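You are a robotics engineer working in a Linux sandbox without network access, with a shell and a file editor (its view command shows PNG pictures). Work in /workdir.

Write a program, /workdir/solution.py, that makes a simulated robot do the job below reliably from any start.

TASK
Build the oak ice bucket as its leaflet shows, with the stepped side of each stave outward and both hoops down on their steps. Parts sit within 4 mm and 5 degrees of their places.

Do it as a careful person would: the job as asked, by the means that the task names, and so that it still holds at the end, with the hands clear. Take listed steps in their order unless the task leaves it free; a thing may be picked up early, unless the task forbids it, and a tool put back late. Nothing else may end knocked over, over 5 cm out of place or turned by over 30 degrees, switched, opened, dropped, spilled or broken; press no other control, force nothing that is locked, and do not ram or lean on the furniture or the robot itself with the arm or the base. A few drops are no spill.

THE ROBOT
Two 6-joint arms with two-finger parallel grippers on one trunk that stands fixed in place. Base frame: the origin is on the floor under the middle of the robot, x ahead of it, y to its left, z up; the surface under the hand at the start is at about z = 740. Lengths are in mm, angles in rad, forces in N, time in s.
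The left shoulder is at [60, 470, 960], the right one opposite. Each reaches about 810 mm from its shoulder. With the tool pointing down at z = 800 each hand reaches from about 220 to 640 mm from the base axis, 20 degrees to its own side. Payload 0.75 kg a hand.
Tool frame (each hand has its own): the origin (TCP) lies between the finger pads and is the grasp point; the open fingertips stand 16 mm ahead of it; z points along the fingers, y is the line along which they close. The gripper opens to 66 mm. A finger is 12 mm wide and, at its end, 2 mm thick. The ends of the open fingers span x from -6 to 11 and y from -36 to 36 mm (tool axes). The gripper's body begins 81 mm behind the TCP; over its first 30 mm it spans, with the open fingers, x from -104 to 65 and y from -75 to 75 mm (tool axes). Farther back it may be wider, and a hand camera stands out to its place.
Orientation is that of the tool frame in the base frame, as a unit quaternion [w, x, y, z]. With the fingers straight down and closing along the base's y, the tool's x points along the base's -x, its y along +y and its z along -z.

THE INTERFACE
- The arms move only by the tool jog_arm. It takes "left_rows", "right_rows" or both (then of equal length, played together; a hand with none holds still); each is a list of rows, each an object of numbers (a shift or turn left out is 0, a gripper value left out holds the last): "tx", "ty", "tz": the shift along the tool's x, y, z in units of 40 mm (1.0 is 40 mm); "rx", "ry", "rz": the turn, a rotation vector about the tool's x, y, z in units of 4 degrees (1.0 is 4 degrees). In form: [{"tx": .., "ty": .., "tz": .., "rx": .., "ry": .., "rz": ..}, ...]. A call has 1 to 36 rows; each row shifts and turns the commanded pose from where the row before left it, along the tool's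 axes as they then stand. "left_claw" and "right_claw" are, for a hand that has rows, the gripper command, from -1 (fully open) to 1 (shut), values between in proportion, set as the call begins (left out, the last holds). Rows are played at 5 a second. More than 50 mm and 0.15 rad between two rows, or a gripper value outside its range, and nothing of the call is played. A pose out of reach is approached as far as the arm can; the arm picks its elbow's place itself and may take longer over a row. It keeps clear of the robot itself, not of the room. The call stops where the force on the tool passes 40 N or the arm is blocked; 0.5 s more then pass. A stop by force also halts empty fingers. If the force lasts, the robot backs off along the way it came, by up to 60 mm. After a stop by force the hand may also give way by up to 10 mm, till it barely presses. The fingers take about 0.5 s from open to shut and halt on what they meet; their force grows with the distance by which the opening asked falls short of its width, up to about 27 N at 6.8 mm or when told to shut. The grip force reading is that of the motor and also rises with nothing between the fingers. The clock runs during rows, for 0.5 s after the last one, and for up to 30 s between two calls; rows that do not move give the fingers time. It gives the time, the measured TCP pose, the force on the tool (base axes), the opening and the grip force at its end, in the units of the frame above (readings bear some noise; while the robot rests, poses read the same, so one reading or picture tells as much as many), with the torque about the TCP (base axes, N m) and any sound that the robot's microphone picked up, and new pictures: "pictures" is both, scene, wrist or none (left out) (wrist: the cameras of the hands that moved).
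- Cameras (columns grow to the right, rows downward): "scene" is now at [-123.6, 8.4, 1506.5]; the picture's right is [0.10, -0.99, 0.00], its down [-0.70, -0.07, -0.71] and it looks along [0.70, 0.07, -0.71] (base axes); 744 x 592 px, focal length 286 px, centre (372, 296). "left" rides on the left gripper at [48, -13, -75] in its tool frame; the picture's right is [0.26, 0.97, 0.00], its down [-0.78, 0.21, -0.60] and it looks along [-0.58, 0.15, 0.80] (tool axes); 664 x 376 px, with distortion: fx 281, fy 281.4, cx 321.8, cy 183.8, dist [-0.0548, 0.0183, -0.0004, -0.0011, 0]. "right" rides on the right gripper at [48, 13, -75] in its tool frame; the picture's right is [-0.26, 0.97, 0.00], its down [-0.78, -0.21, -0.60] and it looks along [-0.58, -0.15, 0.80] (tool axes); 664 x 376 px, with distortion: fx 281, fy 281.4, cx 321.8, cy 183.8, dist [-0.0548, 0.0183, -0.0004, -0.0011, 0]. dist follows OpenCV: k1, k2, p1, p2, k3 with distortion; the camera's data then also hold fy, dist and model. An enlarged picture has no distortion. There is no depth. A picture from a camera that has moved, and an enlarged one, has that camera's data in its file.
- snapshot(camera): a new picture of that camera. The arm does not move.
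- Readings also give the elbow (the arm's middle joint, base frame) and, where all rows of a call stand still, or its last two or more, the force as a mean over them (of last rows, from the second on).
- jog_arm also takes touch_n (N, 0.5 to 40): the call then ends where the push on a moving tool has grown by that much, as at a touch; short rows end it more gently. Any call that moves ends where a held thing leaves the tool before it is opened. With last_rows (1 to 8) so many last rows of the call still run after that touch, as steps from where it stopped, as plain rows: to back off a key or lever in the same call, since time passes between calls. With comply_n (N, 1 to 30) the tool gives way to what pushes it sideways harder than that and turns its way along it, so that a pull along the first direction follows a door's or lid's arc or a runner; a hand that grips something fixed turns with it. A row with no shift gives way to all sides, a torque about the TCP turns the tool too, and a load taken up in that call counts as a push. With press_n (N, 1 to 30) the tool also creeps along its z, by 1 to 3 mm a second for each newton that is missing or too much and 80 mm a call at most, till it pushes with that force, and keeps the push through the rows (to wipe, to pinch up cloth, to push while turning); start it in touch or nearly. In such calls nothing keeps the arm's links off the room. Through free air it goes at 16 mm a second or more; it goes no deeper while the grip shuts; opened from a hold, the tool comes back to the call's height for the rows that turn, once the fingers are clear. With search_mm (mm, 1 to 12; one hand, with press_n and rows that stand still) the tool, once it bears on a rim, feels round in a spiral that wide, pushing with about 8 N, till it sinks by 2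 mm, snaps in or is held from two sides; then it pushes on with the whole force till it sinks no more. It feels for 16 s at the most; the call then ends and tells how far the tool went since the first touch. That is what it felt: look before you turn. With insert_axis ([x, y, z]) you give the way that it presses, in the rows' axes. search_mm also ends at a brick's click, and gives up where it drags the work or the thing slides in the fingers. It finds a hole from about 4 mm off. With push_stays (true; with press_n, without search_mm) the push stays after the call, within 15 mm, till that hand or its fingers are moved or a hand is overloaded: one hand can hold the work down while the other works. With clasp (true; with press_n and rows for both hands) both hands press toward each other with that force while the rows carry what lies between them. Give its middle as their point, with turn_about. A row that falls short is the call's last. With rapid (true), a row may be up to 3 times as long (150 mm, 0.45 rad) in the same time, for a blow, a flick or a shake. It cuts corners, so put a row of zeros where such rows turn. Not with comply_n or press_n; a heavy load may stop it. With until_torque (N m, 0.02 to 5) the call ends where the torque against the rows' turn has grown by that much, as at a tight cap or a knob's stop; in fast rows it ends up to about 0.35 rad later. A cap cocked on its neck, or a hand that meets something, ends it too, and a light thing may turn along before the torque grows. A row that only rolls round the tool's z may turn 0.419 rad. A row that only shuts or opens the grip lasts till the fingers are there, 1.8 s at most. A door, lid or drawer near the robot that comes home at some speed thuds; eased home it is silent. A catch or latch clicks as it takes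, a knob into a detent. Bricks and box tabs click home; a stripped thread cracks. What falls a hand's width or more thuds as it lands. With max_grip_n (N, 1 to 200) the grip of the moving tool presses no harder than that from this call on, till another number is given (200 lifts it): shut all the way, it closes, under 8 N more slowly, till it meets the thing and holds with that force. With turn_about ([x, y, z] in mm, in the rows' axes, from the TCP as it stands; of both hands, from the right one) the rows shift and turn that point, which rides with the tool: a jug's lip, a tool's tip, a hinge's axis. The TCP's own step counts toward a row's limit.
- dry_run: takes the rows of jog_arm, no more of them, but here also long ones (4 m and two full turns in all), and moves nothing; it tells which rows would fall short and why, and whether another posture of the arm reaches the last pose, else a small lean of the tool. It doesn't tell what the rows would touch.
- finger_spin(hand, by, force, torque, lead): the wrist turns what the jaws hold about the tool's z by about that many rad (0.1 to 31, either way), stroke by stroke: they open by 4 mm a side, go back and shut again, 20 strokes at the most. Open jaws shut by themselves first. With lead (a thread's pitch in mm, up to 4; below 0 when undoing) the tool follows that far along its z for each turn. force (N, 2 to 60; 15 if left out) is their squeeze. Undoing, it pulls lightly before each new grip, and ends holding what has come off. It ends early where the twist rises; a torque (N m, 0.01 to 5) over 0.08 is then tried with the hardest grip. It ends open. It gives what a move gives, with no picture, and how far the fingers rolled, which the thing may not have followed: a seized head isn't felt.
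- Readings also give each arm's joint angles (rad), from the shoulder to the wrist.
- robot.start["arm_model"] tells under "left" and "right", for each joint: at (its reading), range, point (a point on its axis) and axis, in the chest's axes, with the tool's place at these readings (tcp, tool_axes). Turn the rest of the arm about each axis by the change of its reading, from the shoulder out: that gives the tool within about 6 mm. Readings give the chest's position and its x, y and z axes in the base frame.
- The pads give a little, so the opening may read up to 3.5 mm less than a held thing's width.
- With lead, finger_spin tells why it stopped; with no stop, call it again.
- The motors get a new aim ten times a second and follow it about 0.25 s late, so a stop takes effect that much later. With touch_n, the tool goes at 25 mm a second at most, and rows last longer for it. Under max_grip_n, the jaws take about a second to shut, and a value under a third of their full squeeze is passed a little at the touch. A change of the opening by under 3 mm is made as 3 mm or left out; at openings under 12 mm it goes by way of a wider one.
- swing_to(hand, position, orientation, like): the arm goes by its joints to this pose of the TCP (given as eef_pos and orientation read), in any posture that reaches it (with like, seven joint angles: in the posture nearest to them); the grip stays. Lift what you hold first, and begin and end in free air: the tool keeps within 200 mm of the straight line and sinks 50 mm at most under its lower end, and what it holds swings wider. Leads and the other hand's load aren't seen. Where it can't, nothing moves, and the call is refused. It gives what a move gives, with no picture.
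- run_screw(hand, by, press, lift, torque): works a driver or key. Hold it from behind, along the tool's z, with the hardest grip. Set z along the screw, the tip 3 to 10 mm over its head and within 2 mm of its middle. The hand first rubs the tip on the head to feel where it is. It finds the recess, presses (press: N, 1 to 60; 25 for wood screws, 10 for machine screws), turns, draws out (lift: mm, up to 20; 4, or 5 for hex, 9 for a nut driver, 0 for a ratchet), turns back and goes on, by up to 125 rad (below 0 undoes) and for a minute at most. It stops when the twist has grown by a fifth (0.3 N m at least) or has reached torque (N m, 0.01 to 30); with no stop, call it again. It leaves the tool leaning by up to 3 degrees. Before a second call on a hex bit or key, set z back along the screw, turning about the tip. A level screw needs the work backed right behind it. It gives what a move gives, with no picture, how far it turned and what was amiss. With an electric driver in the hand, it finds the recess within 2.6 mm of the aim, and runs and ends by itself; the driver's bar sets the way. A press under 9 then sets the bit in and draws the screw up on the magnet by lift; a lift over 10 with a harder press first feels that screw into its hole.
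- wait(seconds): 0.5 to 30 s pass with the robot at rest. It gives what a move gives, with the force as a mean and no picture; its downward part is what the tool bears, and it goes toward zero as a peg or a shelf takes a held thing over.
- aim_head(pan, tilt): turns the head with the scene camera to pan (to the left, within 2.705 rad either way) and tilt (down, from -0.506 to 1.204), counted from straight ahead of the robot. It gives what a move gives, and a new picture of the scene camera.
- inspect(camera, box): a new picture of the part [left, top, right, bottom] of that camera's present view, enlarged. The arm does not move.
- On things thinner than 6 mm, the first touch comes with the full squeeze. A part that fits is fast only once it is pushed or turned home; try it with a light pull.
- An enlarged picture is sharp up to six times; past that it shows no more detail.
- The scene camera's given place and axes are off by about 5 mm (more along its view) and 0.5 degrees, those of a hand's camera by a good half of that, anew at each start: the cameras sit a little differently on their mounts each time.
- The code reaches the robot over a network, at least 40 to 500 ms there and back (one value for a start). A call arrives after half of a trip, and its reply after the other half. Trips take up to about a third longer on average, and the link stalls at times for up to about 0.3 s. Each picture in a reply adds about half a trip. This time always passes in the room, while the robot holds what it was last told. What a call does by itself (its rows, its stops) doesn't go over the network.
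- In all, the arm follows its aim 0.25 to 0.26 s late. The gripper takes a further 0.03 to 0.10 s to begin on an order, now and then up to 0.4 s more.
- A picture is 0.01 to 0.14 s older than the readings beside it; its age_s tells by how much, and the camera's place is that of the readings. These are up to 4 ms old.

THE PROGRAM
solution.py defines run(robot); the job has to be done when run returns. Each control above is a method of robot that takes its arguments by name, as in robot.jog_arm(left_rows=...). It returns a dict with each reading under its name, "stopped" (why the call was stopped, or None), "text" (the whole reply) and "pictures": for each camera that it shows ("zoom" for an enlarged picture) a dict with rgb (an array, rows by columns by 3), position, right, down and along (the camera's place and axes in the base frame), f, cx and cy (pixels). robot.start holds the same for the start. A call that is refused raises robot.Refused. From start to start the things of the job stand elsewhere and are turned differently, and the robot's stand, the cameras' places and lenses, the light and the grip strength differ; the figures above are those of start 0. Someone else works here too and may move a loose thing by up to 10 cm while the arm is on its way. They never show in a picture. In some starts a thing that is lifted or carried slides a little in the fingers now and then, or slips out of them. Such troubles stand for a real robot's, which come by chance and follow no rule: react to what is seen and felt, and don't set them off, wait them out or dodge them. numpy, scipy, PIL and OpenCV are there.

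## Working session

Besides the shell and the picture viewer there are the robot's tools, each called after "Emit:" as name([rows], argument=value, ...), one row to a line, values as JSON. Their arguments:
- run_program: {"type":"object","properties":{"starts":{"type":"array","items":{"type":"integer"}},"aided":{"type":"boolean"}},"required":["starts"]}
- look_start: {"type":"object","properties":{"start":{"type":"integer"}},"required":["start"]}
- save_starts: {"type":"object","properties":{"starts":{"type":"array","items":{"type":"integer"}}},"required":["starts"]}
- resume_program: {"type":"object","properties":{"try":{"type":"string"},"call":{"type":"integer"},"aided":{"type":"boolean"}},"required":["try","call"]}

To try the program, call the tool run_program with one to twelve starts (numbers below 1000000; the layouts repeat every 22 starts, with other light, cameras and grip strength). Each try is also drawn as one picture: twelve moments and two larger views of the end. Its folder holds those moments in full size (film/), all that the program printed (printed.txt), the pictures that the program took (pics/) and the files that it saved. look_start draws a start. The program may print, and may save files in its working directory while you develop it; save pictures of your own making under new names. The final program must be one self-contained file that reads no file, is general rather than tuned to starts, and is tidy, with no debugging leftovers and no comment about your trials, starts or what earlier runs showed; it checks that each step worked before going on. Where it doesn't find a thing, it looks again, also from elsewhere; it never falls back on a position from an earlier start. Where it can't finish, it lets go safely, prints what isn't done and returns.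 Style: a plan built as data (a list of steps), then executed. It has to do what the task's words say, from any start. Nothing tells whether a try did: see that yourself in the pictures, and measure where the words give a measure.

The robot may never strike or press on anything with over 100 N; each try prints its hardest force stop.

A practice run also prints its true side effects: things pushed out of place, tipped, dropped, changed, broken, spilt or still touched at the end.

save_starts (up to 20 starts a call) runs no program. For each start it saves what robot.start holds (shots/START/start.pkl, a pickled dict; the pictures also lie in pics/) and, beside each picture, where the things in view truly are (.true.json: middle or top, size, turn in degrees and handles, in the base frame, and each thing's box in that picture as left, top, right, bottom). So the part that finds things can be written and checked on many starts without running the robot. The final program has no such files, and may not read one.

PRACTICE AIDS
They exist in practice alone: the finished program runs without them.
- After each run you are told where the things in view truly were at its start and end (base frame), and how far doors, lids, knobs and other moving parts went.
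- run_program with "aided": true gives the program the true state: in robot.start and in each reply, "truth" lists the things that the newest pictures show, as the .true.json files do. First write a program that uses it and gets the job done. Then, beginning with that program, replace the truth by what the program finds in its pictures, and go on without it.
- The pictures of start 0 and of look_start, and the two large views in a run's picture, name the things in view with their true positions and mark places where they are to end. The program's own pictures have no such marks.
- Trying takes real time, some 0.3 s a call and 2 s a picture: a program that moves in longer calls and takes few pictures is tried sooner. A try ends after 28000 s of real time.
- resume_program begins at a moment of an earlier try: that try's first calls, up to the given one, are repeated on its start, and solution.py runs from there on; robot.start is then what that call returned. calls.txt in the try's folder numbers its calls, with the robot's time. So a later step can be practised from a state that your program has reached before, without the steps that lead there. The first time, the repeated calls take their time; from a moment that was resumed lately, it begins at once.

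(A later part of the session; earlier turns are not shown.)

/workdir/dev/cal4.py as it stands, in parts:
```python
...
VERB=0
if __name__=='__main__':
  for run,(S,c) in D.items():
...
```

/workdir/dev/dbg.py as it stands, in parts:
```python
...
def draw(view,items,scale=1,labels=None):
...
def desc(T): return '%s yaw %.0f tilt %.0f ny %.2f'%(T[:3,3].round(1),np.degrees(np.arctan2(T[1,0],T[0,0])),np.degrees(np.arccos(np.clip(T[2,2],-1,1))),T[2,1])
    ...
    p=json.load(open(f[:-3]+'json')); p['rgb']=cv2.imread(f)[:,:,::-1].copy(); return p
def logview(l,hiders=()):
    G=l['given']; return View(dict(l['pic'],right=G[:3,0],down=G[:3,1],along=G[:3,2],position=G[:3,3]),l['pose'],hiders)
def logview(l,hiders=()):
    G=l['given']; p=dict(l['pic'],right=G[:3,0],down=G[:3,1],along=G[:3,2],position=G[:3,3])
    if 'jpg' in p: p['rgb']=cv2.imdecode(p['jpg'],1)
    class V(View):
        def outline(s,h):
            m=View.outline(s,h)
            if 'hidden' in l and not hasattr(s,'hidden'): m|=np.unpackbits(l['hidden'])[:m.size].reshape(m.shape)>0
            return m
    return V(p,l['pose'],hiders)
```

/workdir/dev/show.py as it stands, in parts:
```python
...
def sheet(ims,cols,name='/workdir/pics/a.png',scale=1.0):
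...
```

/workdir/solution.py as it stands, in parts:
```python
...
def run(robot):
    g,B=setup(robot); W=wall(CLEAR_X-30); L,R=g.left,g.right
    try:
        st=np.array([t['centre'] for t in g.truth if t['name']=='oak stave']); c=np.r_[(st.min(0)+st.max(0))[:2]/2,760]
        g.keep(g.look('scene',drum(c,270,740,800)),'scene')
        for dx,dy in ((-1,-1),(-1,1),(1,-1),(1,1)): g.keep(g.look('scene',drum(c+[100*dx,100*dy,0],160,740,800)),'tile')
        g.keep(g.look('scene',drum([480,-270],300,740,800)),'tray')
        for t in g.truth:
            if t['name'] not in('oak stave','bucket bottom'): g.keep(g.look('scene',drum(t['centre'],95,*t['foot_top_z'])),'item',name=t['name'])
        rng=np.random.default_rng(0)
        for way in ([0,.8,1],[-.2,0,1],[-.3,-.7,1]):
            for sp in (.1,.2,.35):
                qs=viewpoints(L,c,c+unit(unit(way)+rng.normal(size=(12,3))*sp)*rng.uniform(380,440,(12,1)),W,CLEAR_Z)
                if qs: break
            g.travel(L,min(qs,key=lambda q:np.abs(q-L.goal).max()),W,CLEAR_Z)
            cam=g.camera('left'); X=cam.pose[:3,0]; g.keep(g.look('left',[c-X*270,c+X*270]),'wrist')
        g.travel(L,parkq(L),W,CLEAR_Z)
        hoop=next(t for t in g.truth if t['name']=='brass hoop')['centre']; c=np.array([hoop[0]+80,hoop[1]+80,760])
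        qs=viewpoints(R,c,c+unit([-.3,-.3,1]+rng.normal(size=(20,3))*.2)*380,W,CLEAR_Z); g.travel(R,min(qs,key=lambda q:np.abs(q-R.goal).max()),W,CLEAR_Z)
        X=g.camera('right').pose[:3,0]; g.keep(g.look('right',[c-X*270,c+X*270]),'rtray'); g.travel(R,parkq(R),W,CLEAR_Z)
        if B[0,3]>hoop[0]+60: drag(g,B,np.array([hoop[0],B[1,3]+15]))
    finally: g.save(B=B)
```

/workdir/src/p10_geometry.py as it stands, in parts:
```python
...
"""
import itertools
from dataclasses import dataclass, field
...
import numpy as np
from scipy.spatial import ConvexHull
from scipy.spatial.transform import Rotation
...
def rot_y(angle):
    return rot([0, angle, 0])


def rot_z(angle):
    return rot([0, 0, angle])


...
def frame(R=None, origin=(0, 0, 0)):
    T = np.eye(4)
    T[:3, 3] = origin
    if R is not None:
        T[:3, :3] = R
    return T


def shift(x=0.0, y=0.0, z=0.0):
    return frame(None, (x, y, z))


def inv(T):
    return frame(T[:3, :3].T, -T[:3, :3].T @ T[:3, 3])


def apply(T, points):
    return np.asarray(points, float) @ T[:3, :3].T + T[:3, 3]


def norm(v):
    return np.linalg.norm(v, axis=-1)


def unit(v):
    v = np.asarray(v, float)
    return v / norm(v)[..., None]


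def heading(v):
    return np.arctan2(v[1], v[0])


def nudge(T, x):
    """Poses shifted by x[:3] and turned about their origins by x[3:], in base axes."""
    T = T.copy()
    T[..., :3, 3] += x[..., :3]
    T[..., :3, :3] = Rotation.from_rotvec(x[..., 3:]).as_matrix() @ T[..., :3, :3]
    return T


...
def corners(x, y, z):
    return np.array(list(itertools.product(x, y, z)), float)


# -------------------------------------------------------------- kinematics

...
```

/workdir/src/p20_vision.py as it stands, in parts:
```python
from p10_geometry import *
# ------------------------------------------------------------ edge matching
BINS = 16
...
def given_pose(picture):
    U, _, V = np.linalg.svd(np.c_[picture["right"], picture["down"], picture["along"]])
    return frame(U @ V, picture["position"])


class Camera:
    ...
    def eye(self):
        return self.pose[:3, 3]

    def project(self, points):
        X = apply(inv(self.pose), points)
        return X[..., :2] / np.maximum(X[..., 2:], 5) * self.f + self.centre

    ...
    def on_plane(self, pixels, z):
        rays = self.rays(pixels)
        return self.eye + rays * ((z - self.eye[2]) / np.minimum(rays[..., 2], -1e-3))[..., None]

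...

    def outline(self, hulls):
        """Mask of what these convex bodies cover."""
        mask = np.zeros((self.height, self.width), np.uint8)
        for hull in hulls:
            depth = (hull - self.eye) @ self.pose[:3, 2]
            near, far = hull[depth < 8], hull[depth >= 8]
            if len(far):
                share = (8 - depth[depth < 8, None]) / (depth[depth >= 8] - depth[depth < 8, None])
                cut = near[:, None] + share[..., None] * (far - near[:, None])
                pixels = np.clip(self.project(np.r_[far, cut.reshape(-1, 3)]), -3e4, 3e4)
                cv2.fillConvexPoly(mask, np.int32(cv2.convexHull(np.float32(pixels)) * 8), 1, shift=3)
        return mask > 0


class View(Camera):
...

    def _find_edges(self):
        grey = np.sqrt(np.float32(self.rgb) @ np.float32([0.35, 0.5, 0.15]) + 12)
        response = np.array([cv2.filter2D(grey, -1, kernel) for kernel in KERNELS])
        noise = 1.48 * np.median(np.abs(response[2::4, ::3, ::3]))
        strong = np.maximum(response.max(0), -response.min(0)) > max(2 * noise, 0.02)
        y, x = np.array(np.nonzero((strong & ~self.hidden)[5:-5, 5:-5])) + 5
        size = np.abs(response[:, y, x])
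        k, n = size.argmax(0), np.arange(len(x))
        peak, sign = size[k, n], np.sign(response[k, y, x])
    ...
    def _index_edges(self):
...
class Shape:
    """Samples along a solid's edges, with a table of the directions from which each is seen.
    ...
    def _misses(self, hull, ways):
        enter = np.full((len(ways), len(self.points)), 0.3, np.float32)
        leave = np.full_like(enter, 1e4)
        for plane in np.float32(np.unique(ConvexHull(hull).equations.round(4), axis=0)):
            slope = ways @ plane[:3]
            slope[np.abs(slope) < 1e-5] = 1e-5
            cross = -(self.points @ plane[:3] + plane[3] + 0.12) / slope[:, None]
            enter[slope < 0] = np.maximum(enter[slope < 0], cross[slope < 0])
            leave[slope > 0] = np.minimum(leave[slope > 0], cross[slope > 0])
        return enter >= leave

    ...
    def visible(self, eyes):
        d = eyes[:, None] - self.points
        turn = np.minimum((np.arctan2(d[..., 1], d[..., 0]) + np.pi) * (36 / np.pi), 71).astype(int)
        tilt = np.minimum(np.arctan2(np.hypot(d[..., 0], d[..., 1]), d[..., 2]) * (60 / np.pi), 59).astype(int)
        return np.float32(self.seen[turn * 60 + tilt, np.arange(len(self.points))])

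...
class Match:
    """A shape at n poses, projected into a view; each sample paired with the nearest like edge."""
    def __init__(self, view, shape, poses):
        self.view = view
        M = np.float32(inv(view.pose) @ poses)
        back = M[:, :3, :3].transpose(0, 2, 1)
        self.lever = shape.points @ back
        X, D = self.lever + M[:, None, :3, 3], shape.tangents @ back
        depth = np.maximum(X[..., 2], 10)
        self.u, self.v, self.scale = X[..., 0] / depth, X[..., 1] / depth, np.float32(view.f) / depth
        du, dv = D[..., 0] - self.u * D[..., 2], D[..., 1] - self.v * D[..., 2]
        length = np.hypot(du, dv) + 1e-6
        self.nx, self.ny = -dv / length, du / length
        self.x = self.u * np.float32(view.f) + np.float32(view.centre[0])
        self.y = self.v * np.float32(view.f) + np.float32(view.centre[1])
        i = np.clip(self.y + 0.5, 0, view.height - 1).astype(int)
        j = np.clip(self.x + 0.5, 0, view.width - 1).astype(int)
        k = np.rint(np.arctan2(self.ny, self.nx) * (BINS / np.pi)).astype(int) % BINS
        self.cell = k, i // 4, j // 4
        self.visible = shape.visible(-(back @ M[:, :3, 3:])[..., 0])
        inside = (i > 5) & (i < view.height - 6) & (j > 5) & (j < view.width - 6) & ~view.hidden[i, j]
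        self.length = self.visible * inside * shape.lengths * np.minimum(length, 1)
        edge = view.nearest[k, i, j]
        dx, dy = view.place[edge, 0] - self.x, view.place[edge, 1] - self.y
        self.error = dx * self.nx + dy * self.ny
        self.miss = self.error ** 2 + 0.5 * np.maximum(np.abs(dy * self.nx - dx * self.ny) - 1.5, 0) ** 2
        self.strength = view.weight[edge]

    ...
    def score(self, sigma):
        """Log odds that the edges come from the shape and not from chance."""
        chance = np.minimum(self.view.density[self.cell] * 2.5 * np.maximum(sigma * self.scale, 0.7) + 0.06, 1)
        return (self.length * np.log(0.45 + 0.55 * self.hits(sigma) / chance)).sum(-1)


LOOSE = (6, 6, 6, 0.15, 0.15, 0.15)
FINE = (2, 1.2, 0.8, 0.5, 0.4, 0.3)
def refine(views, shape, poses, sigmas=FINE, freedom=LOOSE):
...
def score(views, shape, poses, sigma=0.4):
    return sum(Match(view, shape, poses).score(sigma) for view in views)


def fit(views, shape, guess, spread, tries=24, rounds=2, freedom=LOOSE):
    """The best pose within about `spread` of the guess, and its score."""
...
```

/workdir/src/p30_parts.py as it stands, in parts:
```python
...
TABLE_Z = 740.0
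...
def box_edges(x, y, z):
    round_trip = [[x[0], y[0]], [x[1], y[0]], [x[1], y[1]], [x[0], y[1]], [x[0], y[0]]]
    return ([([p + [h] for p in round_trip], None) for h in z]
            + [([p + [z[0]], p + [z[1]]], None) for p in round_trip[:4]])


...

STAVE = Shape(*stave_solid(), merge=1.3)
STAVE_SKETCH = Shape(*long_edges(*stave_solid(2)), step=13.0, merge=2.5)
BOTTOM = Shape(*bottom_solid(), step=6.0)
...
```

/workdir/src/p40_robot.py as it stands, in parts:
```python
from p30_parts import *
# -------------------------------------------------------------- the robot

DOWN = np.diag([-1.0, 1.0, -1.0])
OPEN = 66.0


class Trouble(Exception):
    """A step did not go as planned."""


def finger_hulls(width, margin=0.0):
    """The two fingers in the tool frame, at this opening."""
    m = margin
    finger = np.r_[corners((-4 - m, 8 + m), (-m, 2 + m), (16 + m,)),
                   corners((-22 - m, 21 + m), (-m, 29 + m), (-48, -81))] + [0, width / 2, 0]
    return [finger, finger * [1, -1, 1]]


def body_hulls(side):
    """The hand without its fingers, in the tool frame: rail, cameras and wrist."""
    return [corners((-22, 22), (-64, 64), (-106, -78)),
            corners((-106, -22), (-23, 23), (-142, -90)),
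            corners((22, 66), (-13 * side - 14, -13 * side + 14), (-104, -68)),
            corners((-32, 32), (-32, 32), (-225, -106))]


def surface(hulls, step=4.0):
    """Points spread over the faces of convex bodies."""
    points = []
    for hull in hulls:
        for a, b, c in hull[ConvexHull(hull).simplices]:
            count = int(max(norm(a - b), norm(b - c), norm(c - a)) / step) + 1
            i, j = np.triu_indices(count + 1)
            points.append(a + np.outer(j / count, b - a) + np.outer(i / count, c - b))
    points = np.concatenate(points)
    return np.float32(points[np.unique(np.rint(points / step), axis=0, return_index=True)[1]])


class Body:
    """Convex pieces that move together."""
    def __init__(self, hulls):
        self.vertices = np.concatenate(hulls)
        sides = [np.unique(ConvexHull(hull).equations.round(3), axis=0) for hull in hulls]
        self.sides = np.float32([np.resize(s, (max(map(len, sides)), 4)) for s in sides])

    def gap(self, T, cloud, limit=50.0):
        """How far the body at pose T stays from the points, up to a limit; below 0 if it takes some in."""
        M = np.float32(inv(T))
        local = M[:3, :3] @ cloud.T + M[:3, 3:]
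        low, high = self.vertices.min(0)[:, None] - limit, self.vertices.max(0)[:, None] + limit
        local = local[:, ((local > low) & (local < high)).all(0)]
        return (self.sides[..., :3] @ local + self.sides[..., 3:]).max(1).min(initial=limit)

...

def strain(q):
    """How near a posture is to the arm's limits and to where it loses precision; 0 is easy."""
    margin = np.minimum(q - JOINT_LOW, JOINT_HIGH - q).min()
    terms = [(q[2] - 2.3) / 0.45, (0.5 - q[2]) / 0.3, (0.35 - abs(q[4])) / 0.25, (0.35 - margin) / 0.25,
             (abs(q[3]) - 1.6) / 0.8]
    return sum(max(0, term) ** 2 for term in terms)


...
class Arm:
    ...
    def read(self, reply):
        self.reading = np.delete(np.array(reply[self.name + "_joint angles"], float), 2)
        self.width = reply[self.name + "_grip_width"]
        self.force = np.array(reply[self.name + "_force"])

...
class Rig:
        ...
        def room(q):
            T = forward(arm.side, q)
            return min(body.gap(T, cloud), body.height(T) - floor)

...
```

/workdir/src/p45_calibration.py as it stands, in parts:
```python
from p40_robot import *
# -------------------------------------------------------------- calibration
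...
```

View /workdir/pics/a.png

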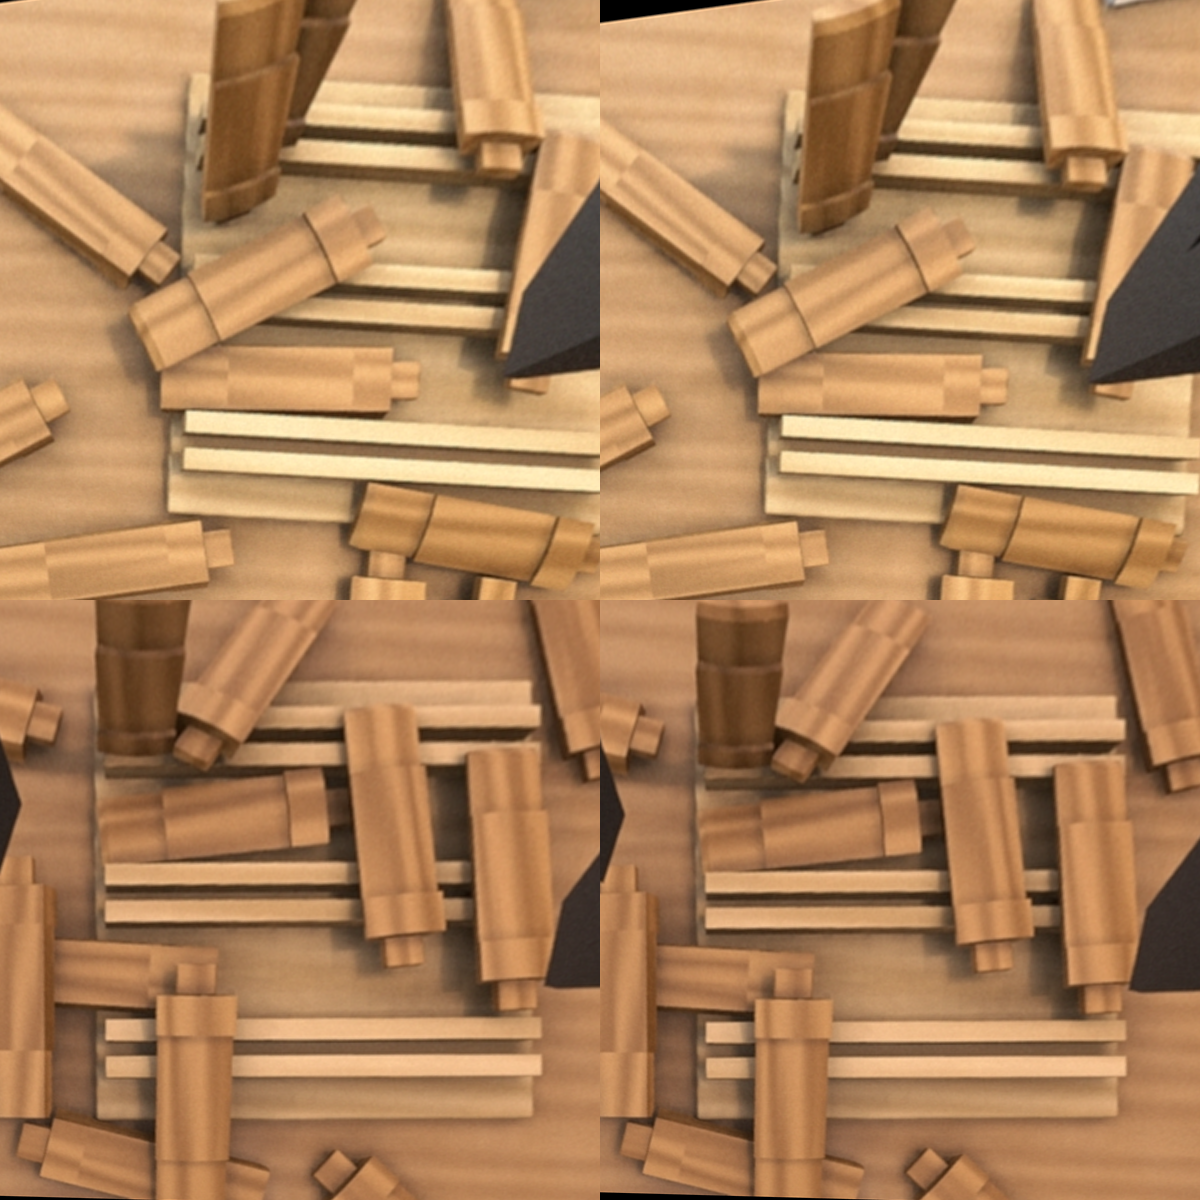

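```bash
cd /workdir; python - <<'E'
p='/workdir/src/p20_vision.py'; s=open(p).read()
a=s.index('    def outline(self, hulls):'); b=s.index('    def _find_edges')
s=s[:a]+'''    def depths(self, hulls):
        """For every second pixel, how far off the nearest of these convex bodies is."""
        depth = np.full(((self.height + 1) // 2, (self.width + 1) // 2), np.inf, np.float32)
        for hull in hulls:
            local = apply(inv(self.pose), hull)
            pixels = self.project(hull) / 2
            low, high = np.clip([pixels.min(0), pixels.max(0) + 2], 0, depth.shape[::-1]).astype(int)
            if local[:, 2].max() < 5 or (low == high).any():
                continue
            u, v = (np.float32((2 * np.arange(low[n], high[n]) + 0.5 - self.centre[n]) / self.f) for n in (0, 1))
            enter, leave = np.float32(1), np.float32(1e4)
            for a, b, c, d in sides(local):
                slope = a * u + (b * v + c)[:, None]
                cross = -d / np.where(slope == 0, 1e-9, slope)
                enter = np.where(slope < 0, np.maximum(enter, cross), enter)
                leave = np.where(slope < 0, leave, np.minimum(leave, cross))
            patch = depth[low[1]:high[1], low[0]:high[0]]
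            np.minimum(patch, enter, out=patch, where=enter < leave)
        return depth


class View(Camera):
    """An undistorted picture reduced to its sharp edges; `hiders` are bodies to leave out."""

    def __init__(self, picture, pose, hiders=()):
        super().__init__(picture, pose)
        self.rgb = picture["rgb"]
        self.given = given_pose(picture)
        self.depth = self.depths(hiders)
        self.hidden = np.isfinite(self.depth).repeat(2, 0).repeat(2, 1)[:self.height, :self.width]
        self._find_edges()
        self._index_edges()

    def behind(self, hulls):
        """This view, knowing that these bodies hide what lies behind them."""
        view = copy.copy(self)
        view.depth = np.minimum(self.depth, self.depths(hulls))
        return view

    def besides(self, shape, T):
        """This view without what a thing hides, and without the thing's own edges."""
        view = self.behind(shape.placed(T))
        match = Match(self, shape, T[None])
        seen = match.length[0] > 0
        if seen.any():
            samples = np.c_[match.x[0], match.y[0]][seen]
            normals = np.c_[match.nx[0], match.ny[0]][seen]
            scale = match.scale[0, seen].mean()
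            distance, near = cKDTree(samples).query(self.place, k=4, distance_upper_bound=4 * scale + 1)
            near = np.minimum(near, len(samples) - 1)
            across = np.abs(((self.place[:, None] - samples[near]) * normals[near]).sum(-1))
            alike = np.abs((self.normal[:, None] * normals[near]).sum(-1)) > 0.95
            own = (np.isfinite(distance) & alike & (across < 0.8 + 0.7 * scale)).any(1)
            view.weight = np.where(own, 0.2 * self.weight, self.weight)
        return view

'''+s[b:]
s=s.replace('''        inside = (i > 5) & (i < view.height - 6) & (j > 5) & (j < view.width - 6) & ~view.hidden[i, j]
''','''        inside = ((i > 5) & (i < view.height - 6) & (j > 5) & (j < view.width - 6) & ~view.hidden[i, j]
                  & (depth < view.depth[i // 2, j // 2] + 3))
''')
s=s.replace("for plane in np.float32(np.unique(ConvexHull(hull).equations.round(4), axis=0)):","for plane in sides(hull):")
s+='''

def search(views, shape, poses, freedom=LOOSE, count=40):
    """The best pose near any of many, and its score."""
    rough = np.concatenate([score(views, shape, part, 2.0) for part in np.array_split(poses, len(poses) // 300 + 1)])
    poses = refine(views, shape, poses[np.argsort(-rough)[:count]], (3,) + FINE, freedom)
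    scores = score(views, shape, poses)
    return poses[scores.argmax()], scores.max()
'''
open(p,'w').write(s)
p='/workdir/src/p10_geometry.py'; s=open(p).read()
s=s.replace('import itertools','import copy\nimport itertools').replace('import ConvexHull','import ConvexHull, cKDTree')
s=s.replace('''# -------------------------------------------------------------- kinematics''','''def sides(hull):
    """The planes that bound a convex body, as outward normal and offset."""
    planes = ConvexHull(hull).equations
    return np.float32(planes[np.unique(planes[:, :3].round(3), axis=0, return_index=True)[1]])


# -------------------------------------------------------------- kinematics''')
open(p,'w').write(s)
p='/workdir/src/p40_robot.py'; s=open(p).read()
s=s.replace('''        sides = [np.unique(ConvexHull(hull).equations.round(3), axis=0) for hull in hulls]
        self.sides = np.float32([np.resize(s, (max(map(len, sides)), 4)) for s in sides])''','''        planes = [sides(hull) for hull in hulls]
        self.sides = np.array([np.resize(some, (max(map(len, planes)), 4)) for some in planes])''')
# move surface/Body to geometry
a=s.index('def surface('); b=s.index('def strain(')
blk=s[a:b]; s=s[:a]+s[b:]; open(p,'w').write(s)
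p='/workdir/src/p10_geometry.py'; s=open(p).read()
s=s.replace('# -------------------------------------------------------------- kinematics',blk+'# -------------------------------------------------------------- kinematics'); open(p,'w').write(s)
p='/workdir/src/p30_parts.py'; s=open(p).read()
s=s.replace('''STAVE = Shape(''','''def rack_solid():
    """The origin is on the table under the rack's middle; the rails run along y."""
    boxes = [((-109, 109), (-108.5, 108.5), (0, 10))]
    boxes += [((x, x + 10.4), (-105, 105), (10, 24)) for row in (-75, 0, 75) for x in (row - 14, row + 3.6)]
    return [box_edges(*box)[1] for box in boxes], [corners(*box) for box in boxes]


RACK = Shape(*rack_solid(), step=12.0)
STAVE = Shape(''')
open(p,'w').write(s)
open('/workdir/src/p35_staves.py','w').write('''from p30_parts import *
# ------------------------------------------------------- finding the staves

LEVEL = (6, 6, 0.01, 1e-5, 1e-5, 0.1)
STAVE_BODY = Body(STAVE.hulls)
STAVE_POINTS = surface(STAVE.hulls, 3.0)
RACK_POINTS = surface(RACK.hulls)


def find_rack(views, near=None):
    """The rack's pose and score: close to where it was, else anywhere to the left."""
    if near is not None:
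        found = fit(views, RACK, near, [3, 3, 0, 0, 0, 0.02], freedom=LEVEL)
        if found[1] > 300 * len(views):
            return found
    grid = itertools.product(np.arange(380, 640, 4), np.arange(120, 420, 20), np.arange(-0.14, 0.15, 0.035))
    poses = np.array([frame(rot_z(yaw), (x, y, TABLE_Z)) for x, y, yaw in grid])
    rough = search(views[:1], RACK, poses, LEVEL)[0]
    return search(views, RACK, np.array([rough @ shift(x, y) for x in (-75, 0, 75) for y in range(-40, 41, 4)]), LEVEL)


def stave_templates():
    """Looks of a stave for each slant to the camera, each hung on one of its two long outlines."""
    templates = {}
    middle = np.abs(STAVE_SKETCH.points[:, 2]) < 20
    for slant in np.radians([0, 14, 25, 33, 40, 46, 52, 57, 62, 67, -14, -25, -33, -40, -46, -52, -57, -62, -67]):
        for roll in np.arange(16) * np.pi / 8:
            R = rot_y(np.pi / 2 - slant) @ rot_z(roll)
            points, tangents = STAVE_SKETCH.points @ R.T, STAVE_SKETCH.tangents @ R.T
            lengths = STAVE_SKETCH.visible(1e4 * R[2:])[0] * STAVE_SKETCH.lengths * norm(tangents[:, :2])
            seen = lengths > 2
            bins = np.rint(heading(tangents[seen].T) * BINS / np.pi).astype(np.int32)
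            for sense in (-1, 1):
                x, y, _ = STAVE_SKETCH.points[np.argmax(np.where(middle, sense * points[:, 1], -99))]
                hang = frame(R) @ shift(-x, -y)
                samples = np.float32(hang @ np.c_[STAVE_SKETCH.points[seen], np.ones(seen.sum())].T)
                templates.setdefault(slant, []).append((hang, samples, bins, np.float32(lengths[seen])))
    return templates


TEMPLATES = stave_templates()


def edge_odds(view, sigma):
    """For each direction and every second pixel, the log odds that an outline runs there."""
    y, x = np.mgrid[0:view.height:2, 0:view.width:2]
    odds = np.zeros((BINS,) + x.shape, np.float32)
    for k, edge in enumerate(view.nearest[:, ::2, ::2]):
        miss = (view.place[edge, 0] - np.float32(x)) ** 2 + (view.place[edge, 1] - np.float32(y)) ** 2
        hit = view.weight[edge] * np.exp(miss * np.float32(-0.5 / sigma ** 2))
        chance = 0.8 * cv2.GaussianBlur(hit, (0, 0), 2.5 * sigma) + 0.15
        odds[k] = np.log(0.45 + 0.55 * hit / chance) * ~view.hidden[::2, ::2]
    odds[:, [0, -1]] = odds[:, :, [0, -1]] = -0.2
    return odds


def straight_edges(view, wanted, scale):
    """Points on long straight edges, a few millimetres apart, and the edges' directions."""
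    place, tangent = view.place[wanted], view.normal[wanted, ::-1] * [-1, 1]
    k = np.rint(view.angle[wanted] * BINS / np.pi).astype(int) % BINS
    support, direction = np.zeros(len(k)), np.zeros(tangent.shape)
    for along in np.linspace(-10, 10, 8) * scale:
        probe = place + tangent * along
        x, y = np.clip(probe + 0.5, 0, [view.width - 1, view.height - 1]).astype(int).T
        edge = view.nearest[k, y, x]
        weight = view.weight[edge] * (norm(view.place[edge] - probe) < 1 + 0.08 * abs(along))
        support += weight / 8
        direction += (weight * along)[:, None] * (view.place[edge] - place)
    order = np.argsort(-support)[:(support > 0.6).sum()]
    cells = np.c_[place[order] // (4 * scale), k[order] // 4]
    order = order[np.sort(np.unique(cells, axis=0, return_index=True)[1])[:2000]]
    return place[order], unit(direction[order])


def stave_guesses(view, wanted, count=800):
    """Rough poses of staves that have an outline among the wanted edges."""
    scale = view.scale(view.on_plane(view.place[wanted].mean(0), TABLE_Z + 25))
    place, direction = straight_edges(view, wanted, scale)
    place, direction = np.r_[place, place], np.r_[direction, -direction]
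    odds = edge_odds(view, 1.7 * scale)
    _, height, width = odds.shape
    odds = np.tile(odds.ravel(), 3)
    z = -view.rays(place)
    x = view.rays(place + direction) + z
    x = unit(x - z * (x * z).sum(1)[:, None])
    hooks = np.tile(np.eye(4), (len(place), 1, 1))
    hooks[:, :3, :3] = np.stack([x, np.cross(z, x), z], -1)
    first_bin = np.rint(np.arctan2(direction[:, 0], -direction[:, 1]) * BINS / np.pi).astype(np.int32) % BINS + BINS
    u, v = view.centre / 2 + 0.5
    lens = np.array([[view.f / 2, 0, u], [0, view.f / 2, v], [0, 0, 1]]) @ inv(view.pose)[:3]
    scores, poses = [np.zeros(0)], [hooks[:0]]
    for slant, templates in TEMPLATES.items():
        rise = np.abs(np.cos(slant) * x[:, 2] + np.sin(slant) * z[:, 2])
        some = (rise < 0.6) | (rise > 0.85)
        if not some.any():
            continue
        placed = hooks[some]
        placed[:, :3, 3] = view.on_plane(place[some], TABLE_Z + 18 + 52 * rise[some])
        stack = np.float32(lens @ placed).transpose(1, 0, 2).reshape(-1, 4)
        table = []
        for _, samples, bins, lengths in templates:
            u, v, w = (stack @ samples).reshape(3, len(placed), -1)
            rows = (first_bin[some, None] - bins) * height + np.clip(v / w, 0, height - 1).astype(np.int32)
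            table.append(odds.take(rows * width + np.clip(u / w, 0, width - 1).astype(np.int32), mode="clip") @ lengths)
        scores.append(np.max(table, 0) - 25 * np.minimum(rise, 1 - rise)[some])
        poses.append(placed @ np.array([hang for hang, *_ in templates])[np.argmax(table, 0)])
    poses = np.concatenate(poses)[np.argsort(-np.concatenate(scores))[:12 * count]]
    taken = collections.defaultdict(itertools.count)
    ranks = np.array([next(taken[tuple(cell)]) for cell in view.project(poses[:, :3, 3]) // (25 * scale)])
    return poses[ranks < 14][:count]


def distinct(poses, scores, count, distance, angle):
    """The best poses that differ from each other by this much."""
    poses, chosen = poses[np.argsort(-scores)], []
    while len(poses) and len(chosen) < count:
        chosen.append(poses[0])
        change = poses - poses[0]
        poses = poses[(norm(change[:, :3, 3]) > distance) | (norm(norm(change[:, :3, :3])) > 1.41 * angle)]
    return np.array(chosen).reshape(-1, 4, 4)


def turned_about(T):
    """The four poses in which a stave fills about the same room."""
    return [T @ shift(y=2) @ frame(np.diag(signs)) @ shift(y=-2)
            for signs in ((1, 1, 1), (-1, -1, 1), (-1, 1, -1), (1, -1, -1))]


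def polish(views, T):
    """The best pose among a stave's turned and slightly moved versions, and its score."""
    rng = np.random.default_rng(0)
    poses = np.repeat(turned_about(T), (14, 6, 6, 6), 0)
    jumps = rng.normal(size=(len(poses), 6)) * [1, 1, 1, 0.015, 0.015, 0.015]
    jumps += np.outer(rng.normal(size=len(poses)), np.r_[4 * T[:3, 2], 0, 0, 0])
    jumps += np.outer(rng.normal(size=len(poses)), np.r_[0, 0, 0, 0.15 * T[:3, 2]])
    jumps[0] = 0
    poses = refine(views, STAVE, nudge(poses, jumps), FINE[:-1])
    scores = score(views, STAVE, poses)
    return poses[scores.argmax()], scores.max()


def find_staves(views, wanted, solids, known=(), least=150):
    """Poses and scores of the staves that the views agree on, best first.

    `wanted` tells for points whether to look there; `solids` are points that no stave can hold.
    """
    guesses = [np.reshape(known, (-1, 4, 4))]
    for view in views:
        edges = wanted(view.on_plane(view.place, TABLE_Z + 20)) & (view.weight > 0.3)
        poses = stave_guesses(view, edges) if edges.sum() > 50 else []
        if len(poses):
            poses = refine([view], STAVE_SKETCH, poses, (2.5, 1.6, 1.0, 0.7))
            poses = distinct(poses, score([view], STAVE_SKETCH, poses, 0.8), 120, 6, 0.3)
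            rays = np.c_[unit(poses[:, :3, 3] - view.eye), np.zeros((len(poses), 3))]
            guesses += [nudge(poses, rays * depth) for depth in range(-24, 25, 8)]
    poses = refine(views, STAVE_SKETCH, np.concatenate(guesses), (3, 2, 1.3, 0.8))
    poses = distinct(poses, score(views, STAVE_SKETCH, poses, 0.8), 200, 3, 0.2)
    poses = refine(views, STAVE, poses, (1, 0.7, 0.5))
    found = []
    for _ in range(30):
        poses = poses[[-6 < STAVE_BODY.height(T) - TABLE_Z < 50 and STAVE_BODY.gap(T, solids, 1) > -2.5
                       for T in poses]]
        scores = score(views, STAVE, poses) if len(poses) else np.zeros(1)
        if scores.max() < 0.7 * least:
            break
        T, points = polish(views, poses[scores.argmax()])
        poses = np.delete(poses, scores.argmax(), 0)
        if points > least and STAVE_BODY.gap(T, solids, 1) > -2.5:
            found.append((T, points))
            views = [view.besides(STAVE, T) for view in views]
            solids = np.r_[solids, np.float32(apply(T, STAVE_POINTS))]
    return found
''')
for p,a,b in (('p10_geometry','import copy','import collections\nimport copy'),('p40_robot','from p30_parts','from p35_staves')):
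    p='/workdir/src/%s.py'%p; s=open(p).read().replace(a,b); open(p,'w').write(s)
p='/workdir/dev/dbg.py'; s=open(p).read(); s=s[:s.index('def logview')]+'''def logview(l,hiders=()):
    G=l['given']; p=dict(l['pic'],right=G[:3,0],down=G[:3,1],along=G[:3,2],position=G[:3,3])
    if 'jpg' in p: p['rgb']=cv2.imdecode(p['jpg'],1)
    class V(View):
        def depths(s,h):
            m=View.depths(s,h)
            if 'hidden' in l and not hasattr(s,'hidden'): m[np.unpackbits(l['hidden'])[:s.height*s.width].reshape(s.height,s.width)[::2,::2]>0]=1
            return m
    return V(p,l['pose'],hiders)
'''; open(p,'w').write(s)
E
cat > dev/evaldet.py <<'E'
from exp import *
cv2.setNumThreads(1)
def judge(T,tr,off):
    c=apply(T,[0,2.5,0])-off; t=min(tr,key=lambda t:norm(c-t['centre'])); d=norm(c-t['centre'])
    tilt=np.degrees(np.arccos(T[2,2])); yaw=(np.degrees(heading(-T[:,0]))-t['yaw']+180)%360-180
    return d<5 and abs(tilt-t['tilt'])<6 and (abs(yaw)<10 or abs(T[2,0])>.85),d,tr.index(t)
def case(s,use):
    L,M,X=pickle.load(open(f'/workdir/runs/015_start{s}/log.pkl','rb')); B=X['B']
    tr=[t for t in X['truth'] if t['name']=='oak stave']; off=B[:3,3]-np.array(X['truth'][0]['centre'])-[0,0,13]
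    V=[logview(L[0])]+[logview(l) for l in L if l['tag']=='wrist']; V=[V[i] for i in use]; t=time.time()
    R,rs=find_rack(V); t1=time.time()
    W=[v.besides(RACK,R).besides(BOTTOM,B) for v in V]
    F=find_staves(W,lambda P:(P[:,0]>220)&(P[:,0]<800)&(P[:,1]>B[1,3]-30)&(P[:,1]<620),np.float32(np.r_[apply(R,RACK_POINTS),surface(BOTTOM.placed(B))]),least=40*len(V))
    J=[judge(T,tr,off) for T,_ in F]
    print(s,'rack',desc(R)[:28],int(rs),'%.1f %.1fs'%(t1-t,time.time()-t1),sum(j[0] for j in J),'/',len(tr),' '.join('%d%s'%(f[1],'' if j[0] else '!%d'%j[1]) for f,j in zip(F,J)),flush=True)
    return V,R,F,J
if __name__=='__main__':
    use=[int(c) for c in sys.argv[1]]; ims=[]
    for s in map(int,sys.argv[2:]):
        V,R,F,J=case(s,use); ims+=[draw(v,[(STAVE,T) for T,_ in F]+[(RACK,R)],labels=[int(p) for _,p in F]+['']) for v in V[:2]]
    sheet(ims[:4],2)
E
cd dev; export OPENBLAS_NUM_THREADS=1; (python evaldet.py 012 5 6 7 16 18 > /tmp/b.txt 2>&1 &) ; python evaldet.py 012 3 10 0 1 2; sleep 3; cat /tmp/b.txt
```

```text
3 rack [461.8 216.6 740. ] yaw -0 t 1228 0.4 2.9s 10 / 12 1018 684 672 635 613 570 530 672 491 451 189!167 219!92
10 rack [553.4 276.  740. ] yaw 3 ti 1511 0.4 3.0s 10 / 12 1392 1105 995 904 802 688 674 645 641 418 232!202 124!163
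0 rack [565.4 274.4 740. ] yaw -0 t 736 0.4 3.2s 11 / 12 954 955 764 689 677 755 611 614 548 570 468 359!5 199!240
1 rack [509.3 322.  740. ] yaw -0 t -354 0.4 3.2s 10 / 12 1091 863 666 670 595 571 543 505 429 319 200!147 192!97
2 rack [456.4 373.9 740. ] yaw 1 ti 1482 0.4 3.1s 8 / 12 1239 1035 1018 833 763 776 706 528!5 476 441!29 237!122
5 rack [510.9 270.4 740. ] yaw -0 t 2979 0.4 3.1s 11 / 12 967 962 942 868 758 675 598 581 648 546 414 188!155 143!105 124!121 130!248
6 rack [513.1 269.2 740. ] yaw -0 t 1718 0.4 3.2s 12 / 12 1238 978 905 901 852 800 825 771 750 637 606 516 213!76
7 rack [516.4 267.3 740. ] yaw -0 t 2667 0.4 3.6s 12 / 12 1190 1085 1036 1021 876 919 796 791 786 717 659 574 188!155 158!195 142!122 134!188 124!88 129!162
16 rack [510.5 173.2 740. ] yaw 0 ti 3409 0.4 3.3s 11 / 12 1175 1139 1131 981 848 835 811 789 707 655 490 177!110 142!91 152!109 130!159
18 rack [564.  212.7 740. ] yaw -3 t 441 0.4 3.7s 12 / 12 1183 1184 1142 982 757 686 671 642 581 580 558 531 225!125 121!133
```

```bash
cd /workdir/dev; export OPENBLAS_NUM_THREADS=1; python evaldet.py 012 2 1
```

```text
2 rack [456.4 373.9 740. ] yaw 1 ti 1482 0.3 2.7s 8 / 12 1239 1035 1018 833 763 776 706 528!5 476 441!29 237!122
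1 rack [509.3 322.  740. ] yaw -0 t -354 0.3 2.6s 10 / 12 1091 863 666 670 595 571 543 505 429 319 200!147 192!97
```

View /workdir/pics/a.png

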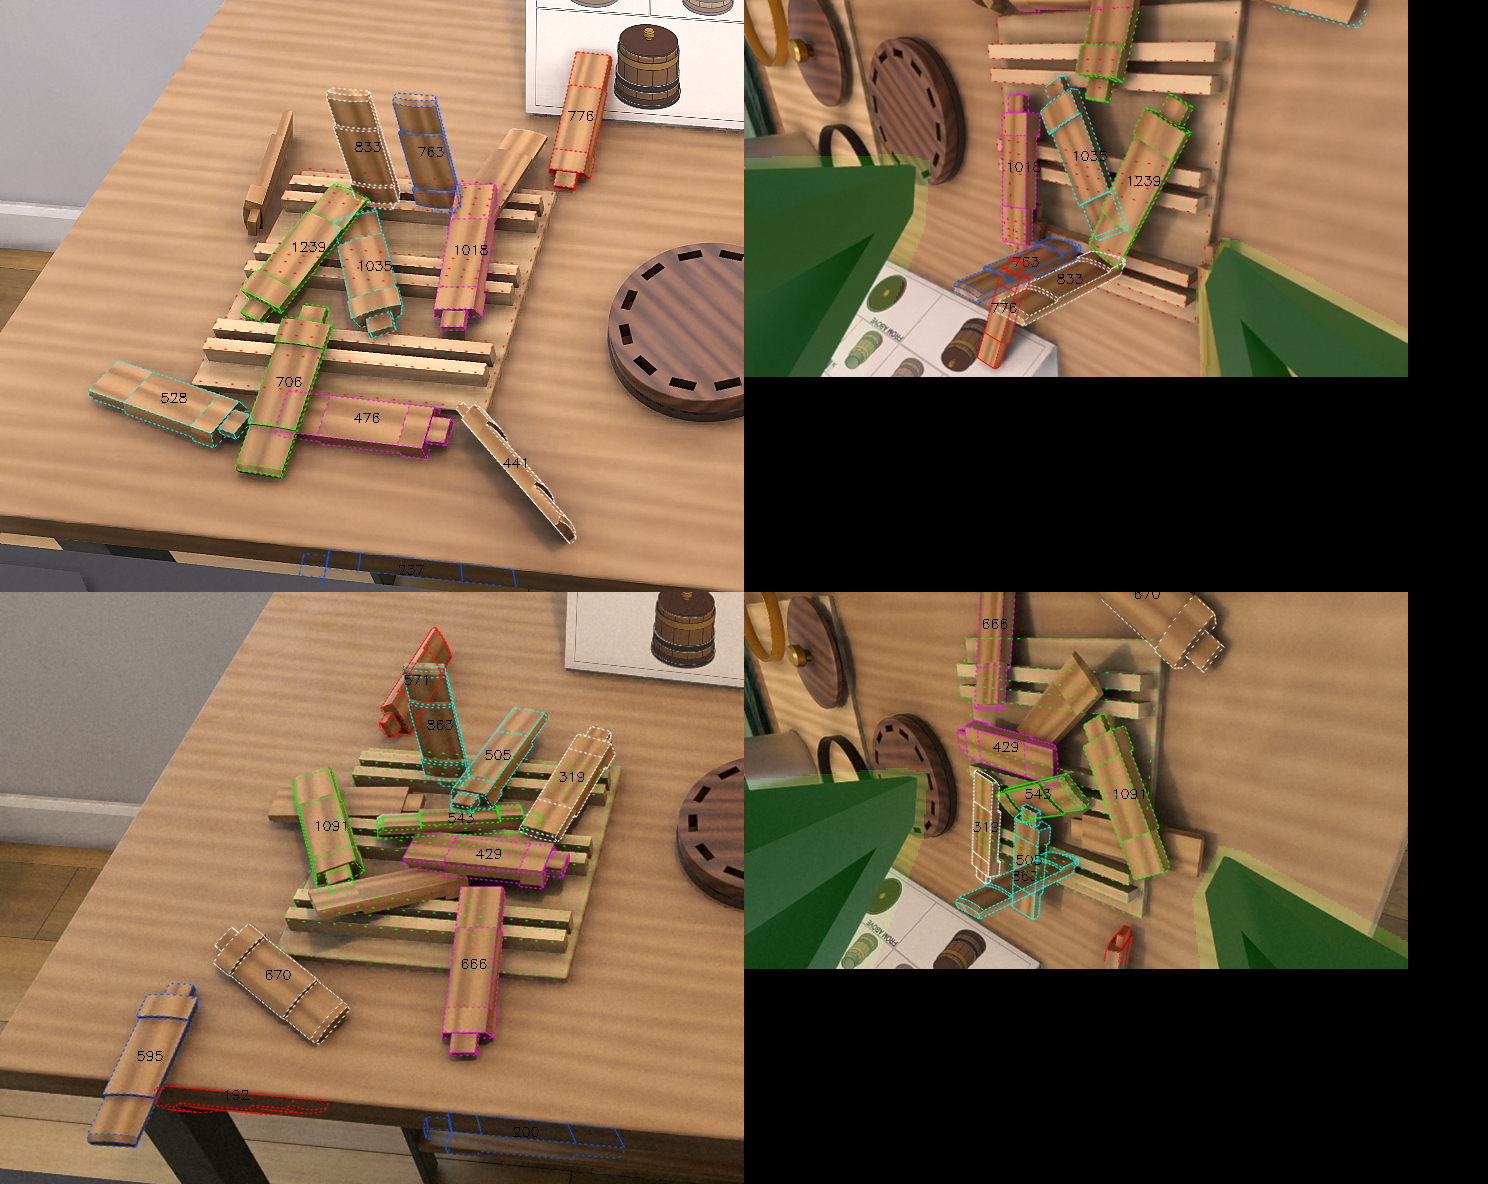

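```bash
cd /workdir/dev
cat > /tmp/l.py <<'E'
import sys; sys.path.insert(0,'/workdir/dev')
from exp import *
ims=[]
L,M,X=pickle.load(open(f'/workdir/runs/015_start1/log.pkl','rb'))
L2,M,X=pickle.load(open(f'/workdir/runs/015_start7/log.pkl','rb'))
g=lambda L,t:[cv2.imdecode(l['pic']['jpg'],1) for l in L if l['tag']==t]
sheet(g(L,'tray')+g(L2,'tray')+g(L,'rtray')+g(L2,'rtray'),2); im=cv2.imread('/workdir/pics/a.png'); cv2.imwrite('/workdir/pics/a.png',im[:970])
E
python /tmp/l.py
```

```text
(no output)
```

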